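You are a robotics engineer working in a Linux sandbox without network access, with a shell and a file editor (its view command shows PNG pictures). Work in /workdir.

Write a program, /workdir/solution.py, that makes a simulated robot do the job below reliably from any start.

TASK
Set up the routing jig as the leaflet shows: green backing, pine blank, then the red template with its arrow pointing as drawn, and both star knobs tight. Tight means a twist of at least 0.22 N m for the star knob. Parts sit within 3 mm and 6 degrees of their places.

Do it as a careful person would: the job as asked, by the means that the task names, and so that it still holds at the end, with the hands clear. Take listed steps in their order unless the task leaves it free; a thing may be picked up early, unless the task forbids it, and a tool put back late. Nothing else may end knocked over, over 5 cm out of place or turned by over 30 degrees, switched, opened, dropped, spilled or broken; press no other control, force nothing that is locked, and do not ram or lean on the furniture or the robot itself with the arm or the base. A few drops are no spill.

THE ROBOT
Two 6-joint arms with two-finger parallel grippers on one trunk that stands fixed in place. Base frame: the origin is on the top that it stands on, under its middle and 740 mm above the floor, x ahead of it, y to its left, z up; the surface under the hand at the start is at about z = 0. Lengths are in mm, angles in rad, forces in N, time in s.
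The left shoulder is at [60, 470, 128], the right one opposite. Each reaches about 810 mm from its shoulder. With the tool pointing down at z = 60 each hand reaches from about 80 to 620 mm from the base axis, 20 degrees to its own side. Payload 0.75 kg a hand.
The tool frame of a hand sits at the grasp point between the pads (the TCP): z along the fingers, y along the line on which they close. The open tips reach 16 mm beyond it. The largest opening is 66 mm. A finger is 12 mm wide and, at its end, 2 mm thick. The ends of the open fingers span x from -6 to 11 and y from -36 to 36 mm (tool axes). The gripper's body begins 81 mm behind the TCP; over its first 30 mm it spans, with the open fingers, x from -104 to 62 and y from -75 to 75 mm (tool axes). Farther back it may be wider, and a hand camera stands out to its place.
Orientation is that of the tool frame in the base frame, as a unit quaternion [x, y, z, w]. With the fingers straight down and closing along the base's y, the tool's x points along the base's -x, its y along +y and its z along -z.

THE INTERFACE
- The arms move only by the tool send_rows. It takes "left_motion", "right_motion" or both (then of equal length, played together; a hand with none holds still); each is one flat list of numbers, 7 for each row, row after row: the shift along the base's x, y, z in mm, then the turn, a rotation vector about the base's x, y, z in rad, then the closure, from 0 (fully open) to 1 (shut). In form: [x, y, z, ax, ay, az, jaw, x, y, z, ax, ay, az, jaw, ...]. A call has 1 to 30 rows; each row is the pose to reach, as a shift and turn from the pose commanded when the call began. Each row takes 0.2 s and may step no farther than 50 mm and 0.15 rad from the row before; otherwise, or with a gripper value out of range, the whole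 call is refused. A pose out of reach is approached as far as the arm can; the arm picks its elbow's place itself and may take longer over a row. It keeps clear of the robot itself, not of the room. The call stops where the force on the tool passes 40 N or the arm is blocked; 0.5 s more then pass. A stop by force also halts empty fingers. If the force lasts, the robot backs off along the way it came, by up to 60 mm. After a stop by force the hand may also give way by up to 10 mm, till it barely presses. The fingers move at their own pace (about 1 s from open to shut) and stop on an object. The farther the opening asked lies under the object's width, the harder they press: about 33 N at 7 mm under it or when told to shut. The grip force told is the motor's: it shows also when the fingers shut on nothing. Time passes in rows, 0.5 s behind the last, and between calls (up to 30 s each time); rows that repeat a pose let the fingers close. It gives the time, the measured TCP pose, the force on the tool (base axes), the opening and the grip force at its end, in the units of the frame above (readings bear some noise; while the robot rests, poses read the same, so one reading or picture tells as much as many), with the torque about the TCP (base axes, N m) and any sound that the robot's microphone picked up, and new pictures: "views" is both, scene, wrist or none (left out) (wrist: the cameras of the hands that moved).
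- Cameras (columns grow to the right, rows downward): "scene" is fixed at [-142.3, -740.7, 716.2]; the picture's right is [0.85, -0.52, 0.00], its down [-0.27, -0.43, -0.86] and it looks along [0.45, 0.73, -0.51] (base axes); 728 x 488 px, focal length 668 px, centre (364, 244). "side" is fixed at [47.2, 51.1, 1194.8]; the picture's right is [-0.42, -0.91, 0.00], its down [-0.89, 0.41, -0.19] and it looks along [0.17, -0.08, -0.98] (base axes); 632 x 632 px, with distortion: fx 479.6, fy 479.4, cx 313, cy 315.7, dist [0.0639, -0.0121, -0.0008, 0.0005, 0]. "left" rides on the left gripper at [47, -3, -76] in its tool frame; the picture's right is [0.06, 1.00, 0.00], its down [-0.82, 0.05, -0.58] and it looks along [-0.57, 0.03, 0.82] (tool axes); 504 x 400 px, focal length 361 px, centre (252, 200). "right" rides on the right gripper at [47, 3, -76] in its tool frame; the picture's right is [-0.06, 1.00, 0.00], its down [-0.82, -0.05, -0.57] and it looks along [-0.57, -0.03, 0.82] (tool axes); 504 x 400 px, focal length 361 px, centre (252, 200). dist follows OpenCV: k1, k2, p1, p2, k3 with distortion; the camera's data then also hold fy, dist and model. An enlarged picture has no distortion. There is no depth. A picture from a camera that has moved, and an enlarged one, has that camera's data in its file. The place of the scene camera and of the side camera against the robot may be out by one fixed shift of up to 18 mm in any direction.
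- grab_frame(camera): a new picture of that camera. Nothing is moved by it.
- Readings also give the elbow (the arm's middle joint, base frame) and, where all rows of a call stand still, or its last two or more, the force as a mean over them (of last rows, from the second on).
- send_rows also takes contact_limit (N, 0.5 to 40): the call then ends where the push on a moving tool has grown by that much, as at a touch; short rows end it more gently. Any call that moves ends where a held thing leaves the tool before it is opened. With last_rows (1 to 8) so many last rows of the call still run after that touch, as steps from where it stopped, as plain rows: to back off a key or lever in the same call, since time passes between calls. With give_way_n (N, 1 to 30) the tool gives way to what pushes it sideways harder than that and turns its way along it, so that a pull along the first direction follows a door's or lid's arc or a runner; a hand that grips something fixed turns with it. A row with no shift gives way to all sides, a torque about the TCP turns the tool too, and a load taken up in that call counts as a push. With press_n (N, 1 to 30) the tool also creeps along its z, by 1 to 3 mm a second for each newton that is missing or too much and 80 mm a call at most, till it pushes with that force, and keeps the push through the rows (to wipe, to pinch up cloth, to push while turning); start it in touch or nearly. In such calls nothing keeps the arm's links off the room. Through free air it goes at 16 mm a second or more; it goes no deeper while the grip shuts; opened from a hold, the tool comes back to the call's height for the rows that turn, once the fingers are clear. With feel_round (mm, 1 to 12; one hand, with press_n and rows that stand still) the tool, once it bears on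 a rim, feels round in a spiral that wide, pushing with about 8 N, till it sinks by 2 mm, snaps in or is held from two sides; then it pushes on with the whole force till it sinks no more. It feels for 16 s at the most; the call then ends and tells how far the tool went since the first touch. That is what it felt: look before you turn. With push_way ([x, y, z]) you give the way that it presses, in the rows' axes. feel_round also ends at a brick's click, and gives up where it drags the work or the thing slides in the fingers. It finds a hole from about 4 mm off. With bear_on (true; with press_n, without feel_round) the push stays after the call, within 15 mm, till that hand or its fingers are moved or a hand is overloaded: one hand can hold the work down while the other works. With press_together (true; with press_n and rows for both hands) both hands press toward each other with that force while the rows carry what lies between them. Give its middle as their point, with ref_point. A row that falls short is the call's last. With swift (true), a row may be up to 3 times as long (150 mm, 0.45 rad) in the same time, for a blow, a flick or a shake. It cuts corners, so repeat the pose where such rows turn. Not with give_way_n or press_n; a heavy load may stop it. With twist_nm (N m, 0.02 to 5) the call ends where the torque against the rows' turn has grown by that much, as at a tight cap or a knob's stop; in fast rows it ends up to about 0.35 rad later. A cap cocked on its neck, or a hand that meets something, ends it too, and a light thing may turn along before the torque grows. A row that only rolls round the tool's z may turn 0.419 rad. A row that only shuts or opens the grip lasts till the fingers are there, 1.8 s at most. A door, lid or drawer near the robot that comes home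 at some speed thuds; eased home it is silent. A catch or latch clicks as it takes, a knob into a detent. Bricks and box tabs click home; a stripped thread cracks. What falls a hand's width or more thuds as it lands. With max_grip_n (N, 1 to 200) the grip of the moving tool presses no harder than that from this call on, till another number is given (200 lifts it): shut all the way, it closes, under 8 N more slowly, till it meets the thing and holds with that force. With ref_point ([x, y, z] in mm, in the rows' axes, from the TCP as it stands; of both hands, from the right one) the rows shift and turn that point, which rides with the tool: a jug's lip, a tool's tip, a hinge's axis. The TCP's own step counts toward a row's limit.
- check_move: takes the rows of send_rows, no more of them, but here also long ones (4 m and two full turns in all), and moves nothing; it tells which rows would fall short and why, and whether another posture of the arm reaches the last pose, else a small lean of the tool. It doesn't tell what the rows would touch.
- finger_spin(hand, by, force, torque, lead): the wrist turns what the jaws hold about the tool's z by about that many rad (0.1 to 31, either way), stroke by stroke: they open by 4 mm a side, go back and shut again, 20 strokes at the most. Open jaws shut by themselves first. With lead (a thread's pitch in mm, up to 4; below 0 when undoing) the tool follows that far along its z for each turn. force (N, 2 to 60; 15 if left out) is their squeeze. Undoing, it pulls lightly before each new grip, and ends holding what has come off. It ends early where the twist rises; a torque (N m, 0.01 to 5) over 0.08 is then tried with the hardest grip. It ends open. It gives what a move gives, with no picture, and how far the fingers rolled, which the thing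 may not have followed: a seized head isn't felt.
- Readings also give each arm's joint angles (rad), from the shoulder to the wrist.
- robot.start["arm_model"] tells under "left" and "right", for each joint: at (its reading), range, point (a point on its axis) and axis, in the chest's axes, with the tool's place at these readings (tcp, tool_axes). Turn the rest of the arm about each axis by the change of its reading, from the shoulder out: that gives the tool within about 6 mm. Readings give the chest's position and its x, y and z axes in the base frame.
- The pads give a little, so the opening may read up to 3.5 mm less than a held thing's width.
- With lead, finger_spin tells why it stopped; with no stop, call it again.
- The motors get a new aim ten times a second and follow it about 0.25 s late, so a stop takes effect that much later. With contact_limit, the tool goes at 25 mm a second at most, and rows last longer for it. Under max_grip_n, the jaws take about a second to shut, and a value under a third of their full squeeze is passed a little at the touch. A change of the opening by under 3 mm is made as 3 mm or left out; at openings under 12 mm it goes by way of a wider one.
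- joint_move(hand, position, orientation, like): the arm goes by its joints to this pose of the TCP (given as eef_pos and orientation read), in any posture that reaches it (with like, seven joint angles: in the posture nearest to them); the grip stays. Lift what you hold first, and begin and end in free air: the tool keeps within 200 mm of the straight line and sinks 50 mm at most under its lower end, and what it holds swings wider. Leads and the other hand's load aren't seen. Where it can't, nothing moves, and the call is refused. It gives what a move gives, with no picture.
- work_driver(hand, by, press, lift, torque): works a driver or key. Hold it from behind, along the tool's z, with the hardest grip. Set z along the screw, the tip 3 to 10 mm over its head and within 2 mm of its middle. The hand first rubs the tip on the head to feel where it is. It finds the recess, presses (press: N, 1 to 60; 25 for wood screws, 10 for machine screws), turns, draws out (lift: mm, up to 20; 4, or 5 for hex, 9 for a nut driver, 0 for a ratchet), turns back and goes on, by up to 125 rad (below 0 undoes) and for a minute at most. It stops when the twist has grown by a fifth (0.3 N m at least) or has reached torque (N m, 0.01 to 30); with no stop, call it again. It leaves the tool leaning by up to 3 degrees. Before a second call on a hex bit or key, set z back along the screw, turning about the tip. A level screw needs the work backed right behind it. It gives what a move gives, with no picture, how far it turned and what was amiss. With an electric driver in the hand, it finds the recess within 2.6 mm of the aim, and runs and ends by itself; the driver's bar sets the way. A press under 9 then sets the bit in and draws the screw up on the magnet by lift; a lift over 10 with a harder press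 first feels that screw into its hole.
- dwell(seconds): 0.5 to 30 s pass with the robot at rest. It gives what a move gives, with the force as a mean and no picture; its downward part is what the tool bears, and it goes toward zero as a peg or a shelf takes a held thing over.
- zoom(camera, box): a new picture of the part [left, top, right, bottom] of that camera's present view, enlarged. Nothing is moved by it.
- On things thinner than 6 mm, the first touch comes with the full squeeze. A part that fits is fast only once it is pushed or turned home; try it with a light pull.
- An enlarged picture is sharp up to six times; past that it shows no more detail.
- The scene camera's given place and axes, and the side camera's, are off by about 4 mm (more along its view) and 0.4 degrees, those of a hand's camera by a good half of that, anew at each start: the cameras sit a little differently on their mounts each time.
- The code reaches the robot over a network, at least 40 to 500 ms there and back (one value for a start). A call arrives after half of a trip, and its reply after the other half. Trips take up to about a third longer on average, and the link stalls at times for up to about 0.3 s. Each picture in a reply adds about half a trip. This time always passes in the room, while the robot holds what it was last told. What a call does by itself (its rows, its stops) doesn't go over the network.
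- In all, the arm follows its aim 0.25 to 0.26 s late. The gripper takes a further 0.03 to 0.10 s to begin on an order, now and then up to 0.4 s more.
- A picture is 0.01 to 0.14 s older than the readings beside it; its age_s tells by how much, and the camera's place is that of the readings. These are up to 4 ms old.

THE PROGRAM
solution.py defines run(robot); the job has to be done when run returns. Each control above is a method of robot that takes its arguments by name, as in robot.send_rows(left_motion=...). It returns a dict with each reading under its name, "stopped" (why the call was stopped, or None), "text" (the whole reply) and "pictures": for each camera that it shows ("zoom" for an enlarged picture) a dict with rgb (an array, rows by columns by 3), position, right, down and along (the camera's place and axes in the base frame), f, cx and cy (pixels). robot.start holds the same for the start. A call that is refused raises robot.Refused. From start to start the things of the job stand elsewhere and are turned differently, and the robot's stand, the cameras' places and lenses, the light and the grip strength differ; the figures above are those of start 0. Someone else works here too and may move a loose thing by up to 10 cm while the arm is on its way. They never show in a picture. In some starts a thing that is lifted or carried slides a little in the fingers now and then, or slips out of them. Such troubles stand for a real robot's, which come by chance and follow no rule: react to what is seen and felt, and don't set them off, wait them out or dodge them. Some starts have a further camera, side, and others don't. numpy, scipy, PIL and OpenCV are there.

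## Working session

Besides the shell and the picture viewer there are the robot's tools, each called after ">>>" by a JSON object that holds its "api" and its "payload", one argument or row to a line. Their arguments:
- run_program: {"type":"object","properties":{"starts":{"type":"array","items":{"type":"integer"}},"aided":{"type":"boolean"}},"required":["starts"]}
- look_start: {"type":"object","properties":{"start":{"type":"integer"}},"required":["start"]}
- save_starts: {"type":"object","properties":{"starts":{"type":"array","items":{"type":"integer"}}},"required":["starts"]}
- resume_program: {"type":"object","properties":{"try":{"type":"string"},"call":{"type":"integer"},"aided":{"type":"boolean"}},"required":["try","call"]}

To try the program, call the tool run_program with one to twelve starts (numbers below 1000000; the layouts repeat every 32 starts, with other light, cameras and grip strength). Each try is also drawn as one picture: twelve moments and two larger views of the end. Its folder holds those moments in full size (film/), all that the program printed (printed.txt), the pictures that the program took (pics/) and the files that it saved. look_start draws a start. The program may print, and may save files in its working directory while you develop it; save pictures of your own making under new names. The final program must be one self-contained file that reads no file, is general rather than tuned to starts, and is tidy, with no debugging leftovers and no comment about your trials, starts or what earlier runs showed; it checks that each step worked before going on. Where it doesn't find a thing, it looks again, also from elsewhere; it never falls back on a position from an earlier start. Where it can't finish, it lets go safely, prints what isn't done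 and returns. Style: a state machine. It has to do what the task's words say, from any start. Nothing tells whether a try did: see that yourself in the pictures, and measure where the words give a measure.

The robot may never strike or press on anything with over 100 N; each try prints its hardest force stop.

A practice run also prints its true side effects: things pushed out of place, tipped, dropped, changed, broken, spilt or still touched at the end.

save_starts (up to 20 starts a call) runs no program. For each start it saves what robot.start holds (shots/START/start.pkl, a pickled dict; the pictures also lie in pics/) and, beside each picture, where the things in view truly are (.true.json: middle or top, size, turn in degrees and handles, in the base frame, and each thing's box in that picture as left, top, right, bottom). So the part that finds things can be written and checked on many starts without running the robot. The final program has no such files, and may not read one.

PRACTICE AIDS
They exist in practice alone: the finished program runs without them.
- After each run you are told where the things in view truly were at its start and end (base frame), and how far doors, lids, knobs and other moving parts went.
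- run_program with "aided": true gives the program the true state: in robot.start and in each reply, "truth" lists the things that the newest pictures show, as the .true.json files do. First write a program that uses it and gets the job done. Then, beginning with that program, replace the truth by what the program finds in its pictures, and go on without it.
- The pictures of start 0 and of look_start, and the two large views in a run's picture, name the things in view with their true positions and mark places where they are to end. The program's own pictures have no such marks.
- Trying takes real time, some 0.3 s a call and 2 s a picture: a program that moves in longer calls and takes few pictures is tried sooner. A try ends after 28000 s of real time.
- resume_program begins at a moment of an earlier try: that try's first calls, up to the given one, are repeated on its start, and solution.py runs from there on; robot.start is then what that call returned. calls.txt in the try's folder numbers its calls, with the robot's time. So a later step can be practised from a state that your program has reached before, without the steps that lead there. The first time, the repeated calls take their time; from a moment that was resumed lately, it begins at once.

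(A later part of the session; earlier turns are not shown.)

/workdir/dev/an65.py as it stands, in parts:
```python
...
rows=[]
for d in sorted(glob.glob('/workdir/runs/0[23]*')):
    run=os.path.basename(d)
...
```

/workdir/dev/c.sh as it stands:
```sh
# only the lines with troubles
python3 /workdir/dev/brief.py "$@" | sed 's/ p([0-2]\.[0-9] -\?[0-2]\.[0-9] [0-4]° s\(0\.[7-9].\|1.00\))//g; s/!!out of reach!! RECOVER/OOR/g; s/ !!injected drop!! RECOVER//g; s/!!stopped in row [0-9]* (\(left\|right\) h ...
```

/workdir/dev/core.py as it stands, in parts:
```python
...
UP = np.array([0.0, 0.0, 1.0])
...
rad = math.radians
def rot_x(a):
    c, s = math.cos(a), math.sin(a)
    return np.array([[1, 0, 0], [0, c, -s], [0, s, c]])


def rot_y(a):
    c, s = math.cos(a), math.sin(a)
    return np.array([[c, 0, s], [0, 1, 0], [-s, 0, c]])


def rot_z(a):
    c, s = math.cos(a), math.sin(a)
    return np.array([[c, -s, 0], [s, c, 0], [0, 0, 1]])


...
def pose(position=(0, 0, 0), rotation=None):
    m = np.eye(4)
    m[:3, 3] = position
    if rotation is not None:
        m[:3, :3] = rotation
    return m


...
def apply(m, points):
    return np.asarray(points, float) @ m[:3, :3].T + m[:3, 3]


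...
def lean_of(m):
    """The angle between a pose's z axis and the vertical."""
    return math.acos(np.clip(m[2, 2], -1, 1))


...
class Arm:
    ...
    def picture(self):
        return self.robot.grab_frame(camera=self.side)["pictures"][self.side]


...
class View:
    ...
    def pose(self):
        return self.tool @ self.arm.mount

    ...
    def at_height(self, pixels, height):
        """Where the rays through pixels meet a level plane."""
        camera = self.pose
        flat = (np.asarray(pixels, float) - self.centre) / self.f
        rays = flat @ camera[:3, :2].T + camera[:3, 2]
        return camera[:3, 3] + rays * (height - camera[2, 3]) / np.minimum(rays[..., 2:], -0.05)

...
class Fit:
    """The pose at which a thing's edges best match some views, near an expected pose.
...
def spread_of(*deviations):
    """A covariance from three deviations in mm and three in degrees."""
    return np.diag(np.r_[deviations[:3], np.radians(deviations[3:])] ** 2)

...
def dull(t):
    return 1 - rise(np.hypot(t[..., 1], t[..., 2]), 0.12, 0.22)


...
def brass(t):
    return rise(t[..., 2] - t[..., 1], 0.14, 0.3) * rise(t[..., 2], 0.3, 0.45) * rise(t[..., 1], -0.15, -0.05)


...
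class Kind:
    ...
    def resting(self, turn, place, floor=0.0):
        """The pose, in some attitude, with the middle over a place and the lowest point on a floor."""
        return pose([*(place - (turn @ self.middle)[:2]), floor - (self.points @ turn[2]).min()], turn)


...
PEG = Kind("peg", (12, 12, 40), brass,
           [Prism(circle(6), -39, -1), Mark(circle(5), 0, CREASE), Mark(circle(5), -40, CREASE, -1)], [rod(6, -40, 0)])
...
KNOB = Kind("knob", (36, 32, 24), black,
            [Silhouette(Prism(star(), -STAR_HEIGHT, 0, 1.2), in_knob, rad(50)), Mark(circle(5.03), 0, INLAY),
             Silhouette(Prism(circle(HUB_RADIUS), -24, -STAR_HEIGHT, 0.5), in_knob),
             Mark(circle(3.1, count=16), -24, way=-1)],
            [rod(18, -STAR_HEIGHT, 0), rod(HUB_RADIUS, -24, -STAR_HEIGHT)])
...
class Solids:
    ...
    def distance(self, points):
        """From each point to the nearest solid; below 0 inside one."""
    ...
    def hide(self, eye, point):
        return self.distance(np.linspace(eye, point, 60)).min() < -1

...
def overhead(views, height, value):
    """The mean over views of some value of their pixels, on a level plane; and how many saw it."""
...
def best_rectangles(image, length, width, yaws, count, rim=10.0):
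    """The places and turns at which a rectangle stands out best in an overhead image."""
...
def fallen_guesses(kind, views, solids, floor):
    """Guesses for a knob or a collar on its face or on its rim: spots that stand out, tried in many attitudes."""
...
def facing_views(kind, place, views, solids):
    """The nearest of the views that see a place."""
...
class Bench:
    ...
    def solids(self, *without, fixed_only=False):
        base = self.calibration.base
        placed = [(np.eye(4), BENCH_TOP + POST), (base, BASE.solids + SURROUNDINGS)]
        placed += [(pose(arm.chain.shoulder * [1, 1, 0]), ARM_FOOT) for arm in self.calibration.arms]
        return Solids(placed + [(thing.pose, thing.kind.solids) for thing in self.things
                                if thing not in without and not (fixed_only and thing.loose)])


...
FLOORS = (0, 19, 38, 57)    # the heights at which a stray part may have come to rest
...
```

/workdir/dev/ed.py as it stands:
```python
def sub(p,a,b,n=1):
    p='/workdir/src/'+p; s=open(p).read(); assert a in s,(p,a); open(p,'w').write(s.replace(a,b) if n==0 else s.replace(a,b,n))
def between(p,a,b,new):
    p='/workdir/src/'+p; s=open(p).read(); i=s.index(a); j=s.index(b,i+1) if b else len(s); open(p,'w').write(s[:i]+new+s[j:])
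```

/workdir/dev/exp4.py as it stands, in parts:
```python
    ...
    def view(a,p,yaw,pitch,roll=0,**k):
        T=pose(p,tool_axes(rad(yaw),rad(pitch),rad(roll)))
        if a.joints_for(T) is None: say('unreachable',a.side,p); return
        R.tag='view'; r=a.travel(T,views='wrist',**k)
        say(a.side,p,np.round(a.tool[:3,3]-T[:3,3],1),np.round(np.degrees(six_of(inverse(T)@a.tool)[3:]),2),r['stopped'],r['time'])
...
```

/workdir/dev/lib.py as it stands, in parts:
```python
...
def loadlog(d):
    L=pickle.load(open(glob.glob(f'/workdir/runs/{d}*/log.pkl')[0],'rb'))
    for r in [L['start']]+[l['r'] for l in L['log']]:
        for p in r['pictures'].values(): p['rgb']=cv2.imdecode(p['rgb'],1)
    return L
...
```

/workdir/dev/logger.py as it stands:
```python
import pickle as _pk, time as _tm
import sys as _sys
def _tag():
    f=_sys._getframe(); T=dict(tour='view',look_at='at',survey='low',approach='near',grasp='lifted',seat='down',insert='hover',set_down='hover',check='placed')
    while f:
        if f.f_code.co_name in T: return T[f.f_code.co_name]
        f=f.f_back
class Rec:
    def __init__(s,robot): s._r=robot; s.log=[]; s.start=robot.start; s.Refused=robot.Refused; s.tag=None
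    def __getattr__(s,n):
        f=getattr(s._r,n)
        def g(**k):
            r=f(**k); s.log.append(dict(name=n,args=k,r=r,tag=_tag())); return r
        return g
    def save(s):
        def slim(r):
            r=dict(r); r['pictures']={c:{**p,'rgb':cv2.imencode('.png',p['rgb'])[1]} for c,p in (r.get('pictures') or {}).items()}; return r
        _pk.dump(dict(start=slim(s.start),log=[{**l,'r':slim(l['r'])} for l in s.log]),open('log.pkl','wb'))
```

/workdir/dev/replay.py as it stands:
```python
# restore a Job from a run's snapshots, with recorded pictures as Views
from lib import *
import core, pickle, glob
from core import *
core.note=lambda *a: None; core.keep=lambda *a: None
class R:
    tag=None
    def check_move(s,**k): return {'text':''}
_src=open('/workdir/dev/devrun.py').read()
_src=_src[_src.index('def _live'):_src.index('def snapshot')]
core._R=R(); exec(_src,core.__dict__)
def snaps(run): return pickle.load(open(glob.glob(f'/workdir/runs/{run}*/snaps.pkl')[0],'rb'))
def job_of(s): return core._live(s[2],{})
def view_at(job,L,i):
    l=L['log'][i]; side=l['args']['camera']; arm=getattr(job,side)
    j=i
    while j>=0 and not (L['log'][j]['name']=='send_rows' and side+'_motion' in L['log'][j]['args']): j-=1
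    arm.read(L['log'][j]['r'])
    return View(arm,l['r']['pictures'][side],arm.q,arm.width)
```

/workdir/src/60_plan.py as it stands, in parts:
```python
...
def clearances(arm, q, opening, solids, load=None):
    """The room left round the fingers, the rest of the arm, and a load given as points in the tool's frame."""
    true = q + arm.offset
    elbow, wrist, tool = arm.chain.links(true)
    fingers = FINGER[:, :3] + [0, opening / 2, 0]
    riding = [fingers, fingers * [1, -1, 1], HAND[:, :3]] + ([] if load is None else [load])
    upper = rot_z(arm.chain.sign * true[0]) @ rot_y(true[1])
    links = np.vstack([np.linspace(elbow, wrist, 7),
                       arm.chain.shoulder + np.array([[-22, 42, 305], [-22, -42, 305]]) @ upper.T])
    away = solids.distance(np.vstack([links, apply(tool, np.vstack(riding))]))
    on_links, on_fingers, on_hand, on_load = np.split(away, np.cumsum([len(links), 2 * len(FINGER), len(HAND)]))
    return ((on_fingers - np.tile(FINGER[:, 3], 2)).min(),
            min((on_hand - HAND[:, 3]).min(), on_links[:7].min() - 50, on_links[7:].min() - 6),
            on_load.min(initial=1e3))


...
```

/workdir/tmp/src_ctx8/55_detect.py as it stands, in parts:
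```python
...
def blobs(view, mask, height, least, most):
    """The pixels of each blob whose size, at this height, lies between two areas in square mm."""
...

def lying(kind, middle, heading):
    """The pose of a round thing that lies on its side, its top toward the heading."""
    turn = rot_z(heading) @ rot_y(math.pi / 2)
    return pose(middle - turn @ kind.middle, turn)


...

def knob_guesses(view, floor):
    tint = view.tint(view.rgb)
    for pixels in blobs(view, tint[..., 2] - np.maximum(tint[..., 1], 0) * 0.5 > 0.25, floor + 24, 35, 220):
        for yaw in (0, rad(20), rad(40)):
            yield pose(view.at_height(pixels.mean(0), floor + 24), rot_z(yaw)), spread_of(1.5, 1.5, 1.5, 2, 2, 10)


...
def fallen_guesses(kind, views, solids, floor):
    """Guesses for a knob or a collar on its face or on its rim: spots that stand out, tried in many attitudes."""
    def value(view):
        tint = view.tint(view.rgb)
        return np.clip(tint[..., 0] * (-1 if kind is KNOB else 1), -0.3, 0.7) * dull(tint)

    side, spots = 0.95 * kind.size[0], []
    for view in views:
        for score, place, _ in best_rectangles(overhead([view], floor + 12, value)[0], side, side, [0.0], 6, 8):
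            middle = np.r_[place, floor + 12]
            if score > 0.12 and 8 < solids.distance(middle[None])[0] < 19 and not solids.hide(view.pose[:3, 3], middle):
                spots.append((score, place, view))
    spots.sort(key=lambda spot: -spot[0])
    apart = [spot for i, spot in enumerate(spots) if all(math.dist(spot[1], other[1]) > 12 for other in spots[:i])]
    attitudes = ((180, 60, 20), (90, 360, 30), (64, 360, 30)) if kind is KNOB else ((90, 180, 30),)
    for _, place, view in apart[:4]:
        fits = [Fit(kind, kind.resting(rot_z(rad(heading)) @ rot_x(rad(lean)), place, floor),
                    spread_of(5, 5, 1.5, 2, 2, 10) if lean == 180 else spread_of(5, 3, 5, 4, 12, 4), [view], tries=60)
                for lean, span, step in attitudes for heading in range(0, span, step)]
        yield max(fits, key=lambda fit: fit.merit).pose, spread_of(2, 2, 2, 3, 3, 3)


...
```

```bash
cd /workdir; cat dev/plantest.py | head -50; cat > tmp/e1.py <<'E'
from ed import *
sub('60_plan.py','[[-22, 42, 305], [-22, -42, 305]]','[[-22, 54, 305], [-22, -54, 305]]')
sub('60_plan.py','on_links[7:].min() - 6','on_links[7:].min() - 8')
E
PYTHONPATH=dev python3 tmp/e1.py; python3 dev/build.py dev/logger.py dev/devrun.py; cd dev; python3 show.py 038_start218 458,460 1.3 2; cp ../tmp/show.png ../tmp/a.png; python3 show.py 038_start217 3661,3663 1.3 2; python3 -c "
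import cv2,numpy as np
cv2.imwrite('/workdir/tmp/show.png',np.vstack([cv2.imread('/workdir/tmp/a.png'),cv2.imread('/workdir/tmp/show.png')]))"
```

```text
from lib import *; import core; from core import *
import sys,time
N={'aluminum fence':FENCE,'fiberboard backing':BACKING,'pine blank':BLANK,'arrow template':TEMPLATE,'stop peg':PEG,'spacer collar':COLLAR,'star knob':KNOB}
V=os.environ.get('V'); BASES=json.load(open('bases.json'))
Arm.may_go=lambda *a:True
def world(s):
    r=Fake(); r.start=load(s); arms=[Arm(r,'left'),Arm(r,'right')]; b=BASES[str(s)]
    C=Calibration(arms,np.array(b[:2],float)); B=Bench(C); T=truth(s)
    def fix(k,p): t=Thing(k,p); t.loose=False; B.things.append(t)
    L=[t for t in T if t['name']=='routing jig leaflet']; H=[t for t in T if t['name']=='peg holder']
    fix(LEAFLET,pose([L[0]['centre'][0]-94 if L else b[0]+155,L[0]['centre'][1] if L else b[1],4.5],rot_y(rad(-60.7)))@pose([148.5,0,0]))
    fix(HOLDER,pose([*H[0]['centre'][:2],20],rot_z(rad(H[0]['yaw']+90))) if H else pose([b[0]+10,b[1]-205,20]))
    for t in T:
        if t['name'] in N:
            k=N[t['name']]; R=rot_z(rad(t['yaw']))
            if t['tilt']>20: R=R@rot_x(rad(t['tilt']))
            B.things.append(Thing(k,pose(np.array(t['centre'])-R@k.middle,R)))
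            if k is TEMPLATE: fix(REST,raised(B.things[-1].pose,-8))
    return B,arms
if __name__=='__main__':
  for s in (map(int,sys.argv[1:]) if sys.argv[1:] else range(32)):
    B,arms=world(s); o=[]; t0=time.time()
    for st in leaflet_steps():
        w=st.kind.name[:3]+':'
        for k in range(6):
            P=[Planner(B,t,st).plan() for t in B.things if t.kind is st.kind and t.loose]
            if not any(P): P=[Planner(B,t,st).make_room() for t in B.things if t.kind is st.kind and t.loose]; w+='m'
            if not any(P):
                w+='FAIL'; t=[t for t in B.things if t.kind is st.kind and t.loose][0]; w+=str(np.round(t.pose[:2,3])); t.pose=B.calibration.base@st.goal; t.loose=False; break
            p=min(filter(None,P),key=lambda p:p.cost); p.thing.pose=p.target; V and print('   ',p.thing.kind.name,p.arm.side,round(p.cost,1),'tilt',round(180-lean_of(p.seen_as@p.grasp.entry)*57.3),round(180-lean_of(p.target@p.grasp.tool)*57.3),p.grasp.tool[:3,3],p.thing.middle,round(lean_of(p.target)*57.3)); w+=p.arm.side[0].upper()+('d' if p.drags else 'r' if not np.allclose(p.grasp.entry,p.grasp.tool) else '')
            if p.installs: p.thing.loose=False; w+='%.1f'%p.cost; break
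        o.append(w)
    print(s,' '.join(o),'%.0fs'%(time.time()-t0),flush=True)
```

View /workdir/tmp/show.png

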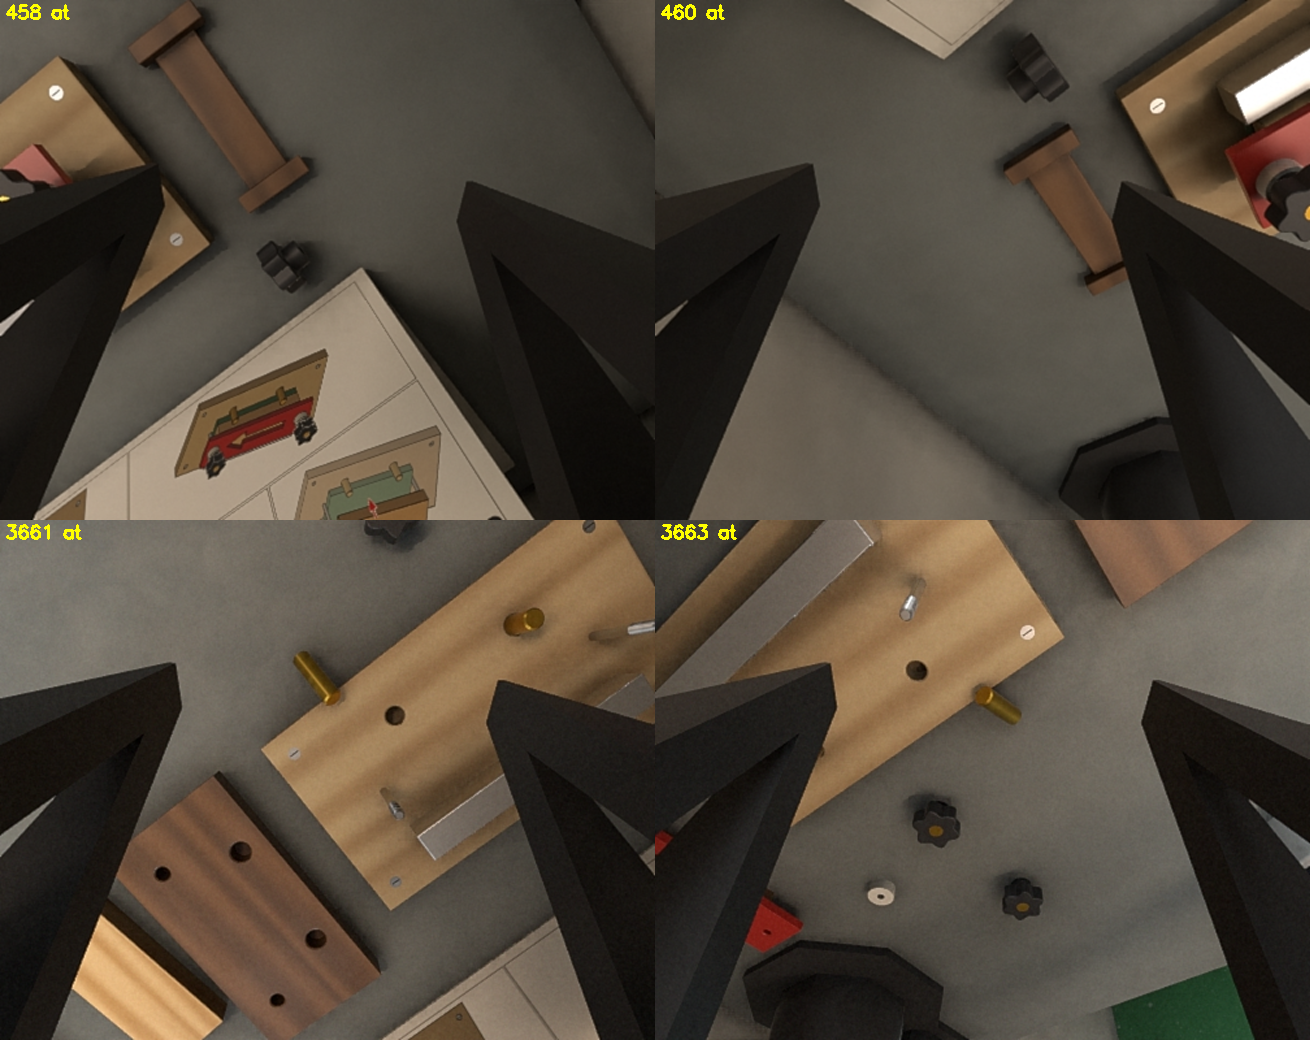

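```bash
cd /workdir/dev; (python3 plantest.py > ../tmp/plantest.txt 2>&1 &) ; cat > an66.py <<'E'
from replay import *
run='038_start218'; L=loadlog(run); S=snaps(run); s=[s for s in S if s[0]==457 and s[1]=='SEARCH'][0]; job=job_of(s)
V=[view_at(job,L,i) for i in (458,460)]; kind=KNOB; so=job.bench.solids()
def value(view):
    tint=view.tint(view.rgb); return np.clip(-tint[...,0],-0.3,0.7)*dull(tint)
for v in V:
    for score,place,_ in best_rectangles(overhead([v],12,value)[0],34,34,[0.0],6,8):
        m=np.r_[place,12]; print(round(score,2),place,round(so.distance(m[None])[0],1),so.hide(v.pose[:3,3],m))
for p,sp in fallen_guesses(kind,V,so,0):
    see=facing_views(kind,p,V,so); f=Fit(kind,p,sp,see); print(np.round(apply(p,kind.middle)),round(lean_of(p)*57.3),len(see),'->',np.round(apply(f.pose,kind.middle)),round(lean_of(f.pose)*57.3),round(f.support,2),round(f.seen,2),round(f.merit,1))
for yaw in range(0,360,30):
  for sp in (0,30):
    p=kind.resting(rot_z(rad(yaw))@rot_x(rad(90))@rot_z(rad(sp)),np.array([494,350])); f=Fit(kind,p,spread_of(5,3,5,4,12,4),V,tries=60)
    if f.support>0.5: print(yaw,sp,np.round(apply(f.pose,kind.middle)),round(lean_of(f.pose)*57.3),round(f.support,2),round(f.seen,2),round(f.merit,1))
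E
python3 an66.py
```

```text
0.4 [658. 398.] 11.6 False
0.35 [516. 354.] 12.0 False
0.33 [586. 400.] 12.0 False
0.25 [434. 338.] 12.0 False
0.21 [612. 550.] 12.0 False
0.2 [574. 224.] -29.2 True
0.37 [518. 354.] 12.0 False
0.3 [ 10. 476.] -12.0 True
0.29 [166. 438.] 4.8 False
0.2 [436. 336.] 12.0 False
0.19 [340. 262.] -6.0 True
0.19 [340. 258.] -6.0 True
[658. 392.  18.] 89 1 -> [659. 392.  18.] 89 0.27 1.0 -0.2
[518. 350.  17.] 91 2 -> [517. 351.  17.] 91 0.33 2.0 -4.5
[586. 396.  17.] 89 1 -> [587. 395.  17.] 88 0.28 1.0 0.3
[431. 347.  19.] 93 2 -> [431. 345.  13.] 87 0.25 1.99 -11.0
0 0 [500. 349.  17.] 91 0.85 2.0 28.4
0 30 [500. 349.  17.] 92 0.75 2.0 18.3
30 0 [500. 349.  17.] 91 0.85 2.0 27.6
30 30 [500. 349.  18.] 92 0.75 2.0 16.0
```

```bash
cd /workdir/dev; cat > an67.py <<'E'
# test set: local searches for knobs and collars, with the place where the thing was later measured
from replay import *; import os
cases=[]
for d in sorted(glob.glob('/workdir/runs/0[23]*')):
    run=os.path.basename(d)
    try: S=snaps(run)
    except Exception: continue
    if run<'024': continue
    L=None; base=S[0][0]
    for k,s in enumerate(S[:-1]):
        if s[1]=='SEARCH' and s[2].get('missing') and s[2]['missing']['kind'] in('@kknob','@kcollar'):
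            g=[t for t in S[k:] if t[1]=='CARRY' and t[2]['step']['name']==s[2]['step']['name']]
            true=g[0][2]['plan']['thing']['pose'] if g else None
            if run=='038_start218': true=KNOB.resting(rot_z(rad(15))@rot_x(rad(90)),np.array([500,349]))
            if true is None or lean_of(true)<0.3: continue
            L=L or loadlog(run); job=job_of(s); idx=[i for i in range(s[0]-base,S[k+1][0]-base) if L['log'][i]['name']=='grab_frame'][:2]
            V=[view_at(job,L,i) for i in idx]; cases.append((run,s[0],job.missing.kind,apply(true,job.missing.kind.middle),lean_of(true),V,job))
def dark(kind,view):
    t=view.tint(view.rgb); return np.clip(t[...,0]*(-1 if kind is KNOB else 1),-0.3,0.7)*dull(t)
def sharp(kind,view):
    t=view.tint(view.rgb); l=t[...,0].astype(np.float32); g=np.abs(l-cv2.GaussianBlur(l,(0,0),2.5))
    return np.clip(g*8-0.1,0,0.7)*cv2.erode(dull(t).astype(np.float32),np.ones((7,7)))
for run,c,kind,m,lean,V,job in cases:
    so=job.bench.solids(); fl=min(FLOORS,key=lambda f:abs(m[2]-12-f)); out=[]
    for name,val in (('dark',dark),('sharp',sharp),('both',lambda k,v:dark(k,v)/2+sharp(k,v))):
        sp=[]
        for v in V:
            for score,place,_ in best_rectangles(overhead([v],fl+12,lambda v:val(kind,v))[0],.95*kind.size[0],.95*kind.size[0],[0.0],6,8):
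                mm=np.r_[place,fl+12]
                if 8<so.distance(mm[None])[0]<19 and not so.hide(v.pose[:3,3],mm): sp.append((score,place))
        sp.sort(key=lambda s:-s[0]); near=[(i,round(float(s),2),round(math.dist(p,m[:2]))) for i,(s,p) in enumerate(sp) if math.dist(p,m[:2])<22]
        out.append(name+str(near[:2]).replace(' ',''))
    print(run[:12],c,kind.name[:3],int(m[2]),round(lean*57.3),*out)
E
python3 an67.py; cat ../tmp/plantest.txt | cut -c1-150
```

```text
026_start62 295 kno 12 177 dark[(0,0.36,4),(1,0.34,3)] sharp[(0,0.32,5),(1,0.27,3)] both[(0,0.48,4),(1,0.44,3)]
026_start62 367 kno 12 179 dark[(1,0.37,21)] sharp[(0,0.31,21)] both[(0,0.49,21),(1,0.47,20)]
026_start62 437 kno 12 179 dark[(0,0.4,6),(1,0.39,7)] sharp[(0,0.33,5),(1,0.3,6)] both[(0,0.53,6),(1,0.5,6)]
026_start62 500 kno 16 91 dark[(1,0.32,4),(3,0.29,4)] sharp[(0,0.38,3),(1,0.37,2)] both[(0,0.52,4),(1,0.5,1)]
027_start64 325 kno 19 90 dark[(0,0.44,5),(1,0.4,5)] sharp[(0,0.33,5),(1,0.31,4)] both[(0,0.53,3),(1,0.5,3)]
032_start116 420 col 11 90 dark[(0,0.34,3),(1,0.34,1)] sharp[(0,0.4,4),(1,0.4,2)] both[(0,0.56,2),(1,0.55,2)]
032_start127 456 kno 12 179 dark[(0,0.42,4),(1,0.42,2)] sharp[(0,0.26,3),(1,0.23,3)] both[(0,0.44,3),(1,0.44,2)]
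032_start127 498 kno 16 90 dark[(0,0.47,5),(1,0.45,5)] sharp[(0,0.35,4),(1,0.26,18)] both[(0,0.57,4),(1,0.42,8)]
032_start130 741 kno 11 179 dark[(0,0.51,6),(1,0.41,3)] sharp[(0,0.37,8),(1,0.28,2)] both[(0,0.62,6),(1,0.48,2)]
032_start135 409 kno 16 56 dark[(0,0.37,14),(1,0.29,11)] sharp[(0,0.23,19),(1,0.21,17)] both[(0,0.34,17),(1,0.32,15)]
038_start218 457 kno 18 90 dark[(1,0.37,19),(2,0.35,17)] sharp[(1,0.37,1),(3,0.31,4)] both[(1,0.49,1),(2,0.44,2)]
0 fen:L0.2 peg:L0.1 peg:L0.0 bac:L1.1 bla:L2.0 tem:L1.1 col:L1.0 col:L1.0 kno:L0.0 kno:L0.2 2s
1 fen:L0.3 peg:L0.6 peg:L1.1 bac:L1.0 bla:RL0.8 tem:L1.1 col:L1.0 col:L1.1 kno:LL0.0 kno:LL0.0 4s
2 fen:L1.5 peg:L0.1 peg:L1.3 bac:L0.8 bla:RL0.9 tem:L1.1 col:L1.9 col:L2.7 kno:L0.3 kno:RL0.0 5s
3 fen:L0.2 peg:L0.1 peg:L0.3 bac:L1.0 bla:L2.2 tem:L1.1 col:L1.0 col:L3.7 kno:L0.0 kno:L0.3 2s
4 fen:L1.5 peg:L0.1 peg:L0.0 bac:L0.9 bla:RL0.8 tem:L1.1 col:L1.0 col:L1.0 kno:L0.0 kno:L0.1 2s
5 fen:L0.1 peg:L0.2 peg:L1.8 bac:LrL1.8 bla:RL0.9 tem:L1.1 col:L1.0 col:L2.7 kno:L0.0 kno:LL0.0 3s
6 fen:L0.2 peg:L0.1 peg:L0.7 bac:L0.9 bla:L1.1 tem:L1.1 col:L1.0 col:L1.9 kno:L0.1 kno:LL0.0 3s
7 fen:L0.2 peg:L1.2 peg:LLL0.0 bac:L0.9 bla:RL0.9 tem:L1.1 col:L1.9 col:L3.6 kno:L0.0 kno:L0.2 7s
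8 fen:L0.2 peg:L0.1 peg:L0.4 bac:L2.7 bla:RL0.8 tem:L1.1 col:L1.1 col:L1.1 kno:L0.0 kno:L0.4 3s
9 fen:L1.6 peg:L0.1 peg:RL0.0 bac:L0.9 bla:RL0.8 tem:L1.1 col:L1.0 col:L1.0 kno:L0.1 kno:LL0.0 4s
```

```bash
cd /workdir; cat > tmp/e1.py <<'E'
from ed import *
D='55_detect.py'
sub(D,'''        tint = view.tint(view.rgb)
        return np.clip(tint[..., 0] * (-1 if kind is KNOB else 1), -0.3, 0.7) * dull(tint)
''','''        tint = view.tint(view.rgb).astype(np.float32)
        light, grey = tint[..., 0] * (-1 if kind is KNOB else 1), dull(tint)
        detail = np.abs(light - cv2.GaussianBlur(light, (0, 0), 2.5))       # a shadow has none
        return np.clip(light, -0.3, 0.7) * grey / 2 + np.clip(8 * detail - 0.1, 0, 0.7) * cv2.erode(grey, np.ones((7, 7)))
''')
sub(D,'''        return np.clip(light, -0.3, 0.7) * grey / 2 + np.clip(8 * detail - 0.1, 0, 0.7) * cv2.erode(grey, np.ones((7, 7)))
''','''        return (np.clip(light, -0.3, 0.7) * grey / 2
                + np.clip(8 * detail - 0.1, 0, 0.7) * cv2.erode(grey, np.ones((7, 7))))
''')
sub(D,'if score > 0.12 and 8 <','if score > 0.16 and 8 <')
between(D,'def lying(kind, middle, heading):','def knob_guesses','''def leaning_peg(middle, heading, lean):
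    """The pose of a peg whose top leans toward a heading."""
    turn = rot_z(heading) @ rot_y(lean)
    return pose(middle - turn @ PEG.middle, turn)


def peg_guesses(view, floor):
    """A peg may stand, lie, stand askew, or lean on an edge with either end."""
    for pixels in blobs(view, brass(view.tint(view.rgb)) > 0.5, floor + 15, 70, 900):
        standing = pose(view.at_height(pixels.mean(0), floor + 20) + UP * 20)
        yield standing, spread_of(2, 2, 1.5, 2, 2, 1)
        yield standing, spread_of(8, 8, 3, 20, 20, 1)
        ground = view.at_height(pixels, floor + 6)
        x, y, _ = np.linalg.eigh(np.cov(ground.T))[1][:, -1]
        yield leaning_peg(ground.mean(0), math.atan2(y, x), math.pi / 2), spread_of(1.5, 2, 2, 6, 2, 1)
        for heading in (math.atan2(y, x), math.atan2(-y, -x))[:2 * (floor == 0)]:
            yield leaning_peg(view.at_height(pixels.mean(0), 16), heading, rad(55)), spread_of(5, 6, 3, 16, 10, 1)


''')
E
cat tmp/plantest.txt | tail -n +11 | grep -c . ; sleep 60; grep -c . tmp/plantest.txt; grep "FAIL\|m[LR]\|Error" tmp/plantest.txt; tail -n +11 tmp/plantest.txt | sed 's/peg.*bac/../' | cut -c1-120; PYTHONPATH=dev python3 tmp/e1.py; python3 dev/build.py dev/logger.py dev/devrun.py; cd dev; python3 an53.py 038_start217 3,4,5 p | tail -n +2; python3 an53.py 038_start218 3,4 p | tail -n +2
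```

```text
4
30
10 fen:L1.0 ..:L0.8 bla:RL0.9 tem:L1.1 col:L1.0 col:L1.0 kno:L0.0 kno:L0.5 2s
11 fen:L0.2 ..:L1.6 bla:RL0.9 tem:L1.1 col:L1.9 col:L1.9 kno:L0.0 kno:L0.0 3s
12 fen:LrL0.1 ..:L1.4 bla:RL0.8 tem:L1.1 col:L1.0 col:L1.9 kno:L0.2 kno:LL0.0 5s
13 fen:RrL0.1 ..:L1.0 bla:RL0.8 tem:L1.1 col:L1.0 col:L1.0 kno:L0.0 kno:L0.0 3s
14 fen:RdLLL1.1 ..:LdL2.0 bla:RrL0.9 tem:L1.1 col:L1.5 col:L1.9 kno:L0.0 kno:L1.4 18s
15 fen:L0.4 ..:L0.8 bla:RL0.8 tem:L1.1 col:L1.0 col:L2.8 kno:L0.0 kno:L0.0 3s
16 fen:L1.2 ..:L1.3 bla:RL0.8 tem:L1.1 col:L1.9 col:L2.8 kno:L0.0 kno:L0.1 3s
17 fen:L2.6 ..:L0.8 bla:RL0.8 tem:L1.1 col:L1.0 col:L1.0 kno:L0.1 kno:L0.2 3s
18 fen:L0.2 ..:L1.1 bla:RL0.9 tem:L1.1 col:L1.0 col:L1.8 kno:L0.0 kno:LL0.0 3s
19 fen:L0.2 ..:LL1.8 bla:RL0.8 tem:L1.1 col:L1.2 col:L1.5 kno:LL0.0 kno:LL0.0 6s
20 fen:L1.4 ..:L0.8 bla:RL0.8 tem:L1.1 col:L1.1 col:L1.8 kno:L0.0 kno:L0.2 4s
21 fen:L0.2 ..:L1.2 bla:RL0.8 tem:L1.1 col:L1.1 col:L1.8 kno:L0.0 kno:L0.5 3s
22 fen:L2.3 ..:L0.9 bla:RL0.9 tem:L1.1 col:L1.0 col:L1.0 kno:L0.0 kno:L0.0 2s
23 fen:L0.3 ..:L0.9 bla:RL0.9 tem:L1.1 col:L1.0 col:L1.0 kno:L0.1 kno:L0.8 2s
24 fen:L0.1 ..:L4.1 bla:RL0.8 tem:L1.1 col:L1.0 col:L1.1 kno:L0.0 kno:LL0.0 3s
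25 fen:RL0.1 ..:L1.0 bla:RL0.8 tem:L1.1 col:L1.1 col:L1.9 kno:L0.1 kno:LL0.0 4s
26 fen:L0.2 ..:L1.0 bla:RL0.8 tem:L1.1 col:L1.0 col:L1.0 kno:LL0.0 kno:LL0.2 4s
27 fen:L1.6 ..:L0.9 bla:RL0.8 tem:L1.1 col:L1.1 col:L1.1 kno:L0.0 kno:LL0.0 5s
28 fen:L0.4 ..:L1.1 bla:RL0.9 tem:L1.1 col:L1.1 col:L1.2 kno:LL0.0 kno:LL0.0 4s
29 fen:L1.1 ..:L1.1 bla:L0.9 tem:L1.1 col:L1.1 col:L1.2 kno:L0.0 kno:L0.3 2s
[3661, 3663] 1.2s
   [253.8  124.6   18.83] lean 56 s0.93 n2.00 m53
0.4s (np.float64(2.7511504637581803), 'left', np.float64(12.0), array([[  0.5 ,   0.87,   0.  , 301.64],
       [ -0.87,   0.5 ,   0.  , 149.96],
       [  0.  ,   0.  ,   1.  ,  44.  ],
       [  0.  ,   0.  ,   0.  ,   1.  ]]))
[3667, 3669, 3672, 3674, 3676, 3678, 3680, 3682, 3684, 3687, 3689, 3693, 3695] 6.5s
   [253.18 124.31  14.8 ] lean 55 s0.92 n3.00 m79
0.1s (np.float64(3.7892293486294557), 'left', np.float64(12.0), array([[  0.71,   0.71,   0.  , 301.64],
       [ -0.71,   0.71,   0.  , 149.96],
       [  0.  ,   0.  ,   1.  ,  44.  ],
       [  0.  ,   0.  ,   0.  ,   1.  ]]))
[3699, 3702] 0.3s
   [251.98 124.23  18.1 ] lean 55 s0.93 n1.00 m29
   [254.57 127.16   8.41] lean 91 s0.75 n1.00 m18
0.6s (np.float64(2.340639494274873), 'left', np.float64(12.0), array([[  0.5 ,   0.87,   0.  , 301.64],
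       [ -0.87,   0.5 ,   0.  , 149.96],
       [  0.  ,   0.  ,   1.  ,  44.  ],
       [  0.  ,   0.  ,   0.  ,   1.  ]]))
[3705, 3707, 3709, 3711, 3713, 3715, 3717, 3720, 3722, 3725, 3727] 8.8s
   [253.85 124.91  16.93] lean 55 s0.90 n3.33 m77
0.2s (np.float64(3.0409315080534696), 'left', np.float64(12.0), array([[  0.5 ,   0.87,   0.  , 301.64],
       [ -0.87,   0.5 ,   0.  , 149.96],
       [  0.  ,   0.  ,   1.  ,  44.  ],
       [  0.  ,   0.  ,   0.  ,   1.  ]]))
[3730, 3732] 0.5s
   [251.93 123.35  17.12] lean 54 s0.95 n1.00 m29
0.6s (np.float64(2.6857375548179303), 'left', np.float64(12.0), array([[  0.5 ,   0.87,   0.  , 301.64],
       [ -0.87,   0.5 ,   0.  , 149.96],
       [  0.  ,   0.  ,   1.  ,  44.  ],
       [  0.  ,   0.  ,   0.  ,   1.  ]]))
[3735, 3737, 3739, 3741, 3743, 3745, 3747, 3750, 3752, 3755, 3757] 4.8s
   [253.79 124.88  16.01] lean 54 s0.86 n2.91 m50
0.1s (np.float64(3.7443601257990378), 'left', np.float64(12.0), array([[  0.71,   0.71,   0.  , 301.64],
       [ -0.71,   0.71,   0.  , 149.96],
       [  0.  ,   0.  ,   1.  ,  44.  ],
       [  0.  ,   0.  ,   0.  ,   1.  ]]))
[458, 460] 8.3s
   [499.72 349.06  16.81] lean 91 s0.84 n2.00 m29
1.8s (np.float64(21.547222615432553), 'left', 36, array([[  0.5 ,   0.  ,  -0.87, 439.61],
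       [ -0.87,   0.  ,  -0.5 , 464.  ],
       [  0.  ,   1.  ,   0.  ,  18.  ],
       [  0.  ,   0.  ,   0.  ,   1.  ]]))
[463, 465, 468, 470, 472, 474, 476, 478, 480, 483, 485, 488, 490, 492, 494] 19.7s
   [499.75 348.52  15.4 ] lean 90 s0.91 n3.68 m61
1.5s (np.float64(21.588836785576902), 'left', 36, array([[  0.5 ,   0.  ,  -0.87, 439.61],
       [ -0.87,   0.  ,  -0.5 , 464.  ],
       [  0.  ,   1.  ,   0.  ,  18.  ],
       [  0.  ,   0.  ,   0.  ,   1.  ]]))
[497, 499] 0.3s
[502, 504, 506, 508, 510, 512, 514, 517, 519, 522, 524, 526, 528] 17.6s
   [499.44 349.1   16.41] lean 90 s0.81 n3.87 m49
1.4s (np.float64(21.061258094077), 'left', 36, array([[  0.5 ,   0.  ,  -0.87, 439.61],
       [ -0.87,   0.  ,  -0.5 , 464.  ],
       [  0.  ,   1.  ,   0.  ,  18.  ],
       [  0.  ,   0.  ,   0.  ,   1.  ]]))
```

```bash
cd /workdir/dev; cat an61.py | head -20; (for r in 026_start62 027_start64 032_start116 032_start127 032_start135 035_start213 038_start216 038_start219 038_start221 038_start222 038_start223; do python3 an61.py $r; done > ../tmp/reg.txt 2>&1 &); echo "038_start218 457" > resume.txt
```

```text
# regression: re-run every recorded local search with the present detect and compare with what was stocked
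from replay import *; import sys,glob,os
for d in sorted(sum((glob.glob(f'/workdir/runs/{r}_*') for r in sys.argv[1:]),[])):
    run=os.path.basename(d); L=loadlog(run); S=snaps(run); base=S[0][0]
    for k,s in enumerate(S[:-1]):
        if s[1]!='SEARCH': continue
        job=job_of(s)
        if not job.missing: continue
        a,b=s[0]-base,S[k+1][0]-base
        idx=[i for i in range(a,b) if L['log'][i]['name']=='grab_frame']
        kind=job.missing.kind; nxt=job_of(S[k+1])
        old=[t.middle for t in job.bench.loose(kind)]
        new=[t.middle for t in nxt.bench.loose(kind) if all(np.linalg.norm(t.middle-o)>12 for o in old)]
        F=detect(kind,[view_at(job,L,i) for i in idx[:2]],job.bench,FLOORS,True)
        got=[apply(f.pose,kind.middle) for f in F]
        same=len(idx)==2 and new and any(np.linalg.norm(g-new[0])<3 for g in got[:job.wanted(kind)])
        if not same: print(run,s[0],kind.name,len(idx),'was',np.round(new).tolist(),'now',np.round(got).tolist())
```

>>> {"api": "resume_program", "payload": {
  "try": "038_start218",
  "call": 457
}}

```text
start 218: the program ran to its end; ended at 1062 s after 84 calls; force stops 0; side effects: none; picture: runs/039_start218/film.png
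truly, at the start (base frame, mm): aluminum fence middle [260.0, 48.0, 18.0], turned 80.0 degrees; fiberboard backing middle [330.0, 498.0, 6.0], turned -72.0 degrees; pine blank middle [326.0, -123.0, 10.0], turned 178.0 degrees; arrow template middle [398.0, 378.0, 16.0], turned 0.0 degrees; stop peg middle [482.0, 257.0, 20.0], turned 44.0 degrees; spacer collar middle [415.0, 439.0, 5.0], turned -149.0 degrees; stop peg middle [468.0, 320.0, 20.0], turned 31.0 degrees; spacer collar middle [197.0, 63.0, 5.0], turned -78.0 degrees; star knob middle [531.0, 530.0, 12.0], turned 85.0 degrees; star knob middle [133.0, 285.0, 12.0], turned -122.0 degrees; thumb nut middle [424.0, -451.0, 149.0], turned -90.0 degrees; lantern roof middle [378.0, -405.0, 165.0], turned -90.0 degrees; amber pane middle [378.0, -451.0, 78.0], turned 0.0 degrees; thumb nut middle [332.0, -359.0, 149.0], turned -90.0 degrees; amber pane middle [332.0, -405.0, 78.0], turned -90.0 degrees; amber pane middle [378.0, -359.0, 78.0], turned -180.0 degrees
truly, at the end (base frame, mm): aluminum fence middle [427.0, 195.0, 25.0], turned 90.0 degrees; fiberboard backing middle [388.0, 195.0, 24.0], turned -91.0 degrees; pine blank middle [387.0, 194.0, 39.0], turned -90.0 degrees; arrow template middle [388.0, 194.0, 53.0], turned -90.0 degrees; stop peg middle [353.0, 240.0, 24.0], turned 15.0 degrees; spacer collar middle [388.0, 115.0, 62.0], turned 159.0 degrees; stop peg middle [353.0, 150.0, 24.0], turned -149.0 degrees; spacer collar middle [389.0, 275.0, 62.0], turned -37.0 degrees; star knob middle [388.0, 115.0, 79.0], turned -99.0 degrees; star knob middle [388.0, 274.0, 79.0], turned 30.0 degrees; thumb nut middle [332.0, -359.0, 149.0], turned -90.0 degrees; lantern roof middle [378.0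, -405.0, 165.0], turned -90.0 degrees; thumb nut middle [424.0, -451.0, 149.0], turned -90.0 degrees; amber pane middle [332.0, -405.0, 78.0], turned -90.0 degrees; amber pane middle [378.0, -359.0, 78.0], turned -180.0 degrees; amber pane middle [378.0, -451.0, 78.0], turned 0.0 degrees
The jig is set up.
```

```bash
cd /workdir/dev; tail -n 2 ../tmp/plantest.txt; sed -i 's/{r}_\*/{r}*/' an61.py; W=600 sh c.sh 039_start218 2>/dev/null || (cd ..; W=600 sh dev/c.sh 039_start218); (python3 an61.py 026_start62 027_start64 032_start116 032_start127 032_start135 035_start213 038_start216 038_start219 038_start22 > ../tmp/reg.txt 2>&1 &); echo "038_start217 3660" > resume.txt
```

```text
30 fen:L0.2 peg:L0.1 peg:L0.2 bac:L1.0 bla:RL0.9 tem:L1.1 col:L1.0 col:L1.1 kno:L0.2 kno:LL0.0 3s
31 fen:L1.1 peg:L0.1 peg:L1.7 bac:LrL1.8 bla:RL0.8 tem:L1.1 col:L1.0 col:L2.7 kno:L0.0 kno:L0.1 3s
== 039_start218
 866 right knob: SEARCH <kno 499 349 16 91> set set ok
```

>>> {"api": "resume_program", "payload": {
  "try": "038_start217",
  "call": 3660
}}

```text
start 217: the program ran to its end; ended at 1887 s after 250 calls; force stops 1, the hardest at 40 N; side effects: none; picture: runs/040_start217/film.png
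truly, at the start (base frame, mm): aluminum fence middle [457.0, -114.0, 18.0], turned -94.0 degrees; fiberboard backing middle [432.0, 500.0, 6.0], turned 174.0 degrees; pine blank middle [331.0, -108.0, 10.0], turned 6.0 degrees; arrow template middle [280.0, 419.0, 16.0], turned 1.0 degrees; stop peg middle [159.0, 69.0, 20.0], turned 17.0 degrees; spacer collar middle [439.0, 329.0, 5.0], turned 51.0 degrees; stop peg middle [434.0, 235.0, 20.0], turned 57.0 degrees; spacer collar middle [167.0, 313.0, 5.0], turned -153.0 degrees; star knob middle [205.0, 217.0, 12.0], turned 153.0 degrees; star knob middle [98.0, 214.0, 12.0], turned -102.0 degrees; peg holder middle [348.0, -10.0, 10.0], turned -90.0 degrees; cracked pane middle [358.0, -233.0, 67.0], turned 0.0 degrees; template rest middle [280.0, 419.0, 6.0], turned 1.0 degrees; pane stand middle [358.0, -230.0, 15.0], turned 0.0 degrees; thumb nut middle [282.0, -359.0, 149.0], turned -90.0 degrees; routing jig leaflet middle [589.0, 110.0, 133.0], turned -89.0 degrees
truly, at the end (base frame, mm): aluminum fence middle [376.0, 195.0, 25.0], turned -90.0 degrees; fiberboard backing middle [125.0, 316.0, 11.0], turned 59.0 degrees; pine blank middle [331.0, -108.0, 10.0], turned 6.0 degrees; arrow template middle [280.0, 419.0, 16.0], turned 0.0 degrees; stop peg middle [303.0, 150.0, 24.0], turned 165.0 degrees; spacer collar middle [439.0, 329.0, 5.0], turned 51.0 degrees; stop peg middle [303.0, 240.0, 24.0], turned 14.0 degrees; spacer collar middle [167.0, 313.0, 5.0], turned -153.0 degrees; star knob middle [221.0, 276.0, 16.0], turned -163.0 degrees; star knob middle [98.0, 214.0, 12.0], turned -102.0 degrees; thumb nut middle [282.0, -359.0, 149.0], turned -90.0 degrees; lantern roof middle [328.0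, -405.0, 165.0], turned -90.0 degrees; thumb nut middle [374.0, -451.0, 149.0], turned -90.0 degrees; amber pane middle [328.0, -359.0, 78.0], turned -180.0 degrees; amber pane middle [282.0, -405.0, 78.0], turned -90.0 degrees; lantern frame middle [328.0, -405.0, 76.0], turned -90.0 degrees
The backing is not in its place.
Stopped: stopped in row 3 (left hand): the force on the tool passed its limit at 40 N (the readings are from after the stop); the commanded pose is now the measured one
Stopped: the fingers did not shut on the backing
Stopped: stopped in row 5 (left hand): the held thing left the tool; the commanded pose is now the measured one
Not done: backing, blank, template, left collar, right collar, left knob, right knob
```

```bash
cd /workdir; cat tmp/reg.txt | cut -c1-170; W=600 sh dev/c.sh 039_start218 040_start217
```

```text
026_start62 500 knob 2 was [[333.0, 470.0, 17.0]] now [[333.0, 469.0, 20.0]]
032_start135 409 knob 16 was [] now [[467.0, 57.0, 13.0]]
035_start213 207 peg 2 was [[103.0, 203.0, 6.0]] now [[108.0, 202.0, 15.0]]
038_start219 366 template 12 was [[343.0, 239.0, 53.0]] now []
038_start222 226 collar 2 was [[492.0, 396.0, 30.0]] now [[512.0, 396.0, 66.0]]
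038_start222 252 collar 13 was [[285.0, 410.0, 5.0]] now []
038_start226 215 template 14 was [] now []
038_start227 242 blank 10 was [[233.0, 187.0, 27.0]] now []
== 039_start218
 866 right knob: SEARCH <kno 499 349 16 91> set set ok
== 040_start217
1345 right peg: SEARCH <peg 253 124 16 56> set near(s0 1.5) r1
1426 backing: r23 p(0 -1 0° s0.03) p(1 -0 1° s0.03) SEARCH <tem 278 419 16 0> <bla 329 -108 9 0> <col 165 313 5 0> <kno 203 217 12 0> SEARCH <tem 278 419 15 0> <bla 328 -108 9 0> <col 165 313 5 0> <kno 203 217 12 0> <bac 342 196 39 13> near(s0 4.3) !!stopped in row 3 (left hand): the force on the tool passed its!! RECOVER SEARCH <tem 278 419 16 0> <bla 329 -108 9 0> <col 437 329 5 0> <kno 203 217 12 0> <bac 345 193 39 14> near(s0 3.7) !!the fingers did not shut on the backing!! RECOVER SLIP SEARCH <bac 127 305 20 10> SEARCH <tem 278 419 15 0> <bla 329 -108 9 0> <col 166 313 5 0> <kno 97 214 12
```

```bash
cd /workdir; grep -n -A32 "STATE APPROACH backing" runs/040_start217/out.txt | head -n 33 | cut -c1-130 | grep -v "call"; cd dev; python3 show.py 040_start217 | tr ')' '\n' | grep -n "backing" | head -n 8 | tr '\n' ' '
```

```text
61:STATE APPROACH backing t 1426.2
63-near [-0.17  0.29 -0.41 -0.06  0.19 -0.23] s0.92 n0.62
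64-STATE GRASP backing t 1430.5
66-align 0 [-0.66 -0.66  1.75] 0.92 [-2. -1.  0.]
67-align 1 [-0.33  0.17 -0.53] 0.39 [ 0. -0. -0.]
68-shut 55.3 [0.2  0.21 0.51 0.11 0.04 0.05]
69-held [-0.46  0.14  0.03 -0.08 -0.08 -0.32] s0.95 n0.59 m18.0 w 55.3
70-held [-1.24  0.11  0.72 -0.29  0.   -0.33] s0.98 n0.58 m18.4 w 55.3
71-held [-1.41  0.12  0.87 -0.3   0.01 -0.33] s0.97 n0.58 m18.6 w 55.3
72-STATE CARRY backing t 1438.4
74-STATE INSERT backing t 1443.1
76-held [-0.    0.11  0.05  0.07  0.08  0.15] s0.93 n0.59 m19.2 w 55.3
77-held [-0.27  0.16  0.37  0.16  0.11  0.15] s0.95 n0.59 m19.6 w 55.3
78-held [-0.36  0.19  0.4   0.27  0.12  0.15] s0.95 n0.59 m19.7 w 55.3
79-align 1 [ 0.3  -0.4  -0.17] 0.46 [0. 1. 0.]
80-align 6 [-0.05 -0.02  0.9 ] 0.37 [-0.  0. -2.]
81-down 21.5 [ 2.41 -0.52 25.74] [ 0.  0. -1.]
82-press  : [9.3, 2.9, -0.9]
83-che [-1. -3.  8.]
84-held [ 0.02 -0.15  0.18 -0.12  0.6   0.08] s0.79 n0.59 m11.0 w 55.3
85-held [-1.   -0.39 -0.24 -1.51  1.78  0.37] s0.97 n0.57 m19.0 w 55.3
86-held [-1.04 -0.42 -0.22 -1.62  1.79  0.37] s0.97 n0.57 m19.6 w 55.3
87-reached [-0.47 12.67 22.98  2.74 -0.04 -2.97] [-1. -3.  8.]
88-STATE CHECK backing t 1473.7
90-placed backing [-0.15  0.05 -1.59] 0.4 deg s0.03 n0.31
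91-placed backing [ 0.14  1.51 -0.31] 1.3 deg s0.03 n1.13
92-STATE SEARCH backing t 1483.8
11:, (47, 'near', ['backing'] 12:, (53, 'lifted', ['backing'] 13:, (55, 'hover', ['backing'] 14:, (65, 'down', ['backing'] 15:, (69, 'placed', ['backing'] 17:, (73, 'at', ['backing'] 46:, (140, 'near', ['backing'] 60:, (179, 'near', ['backing'] 
```

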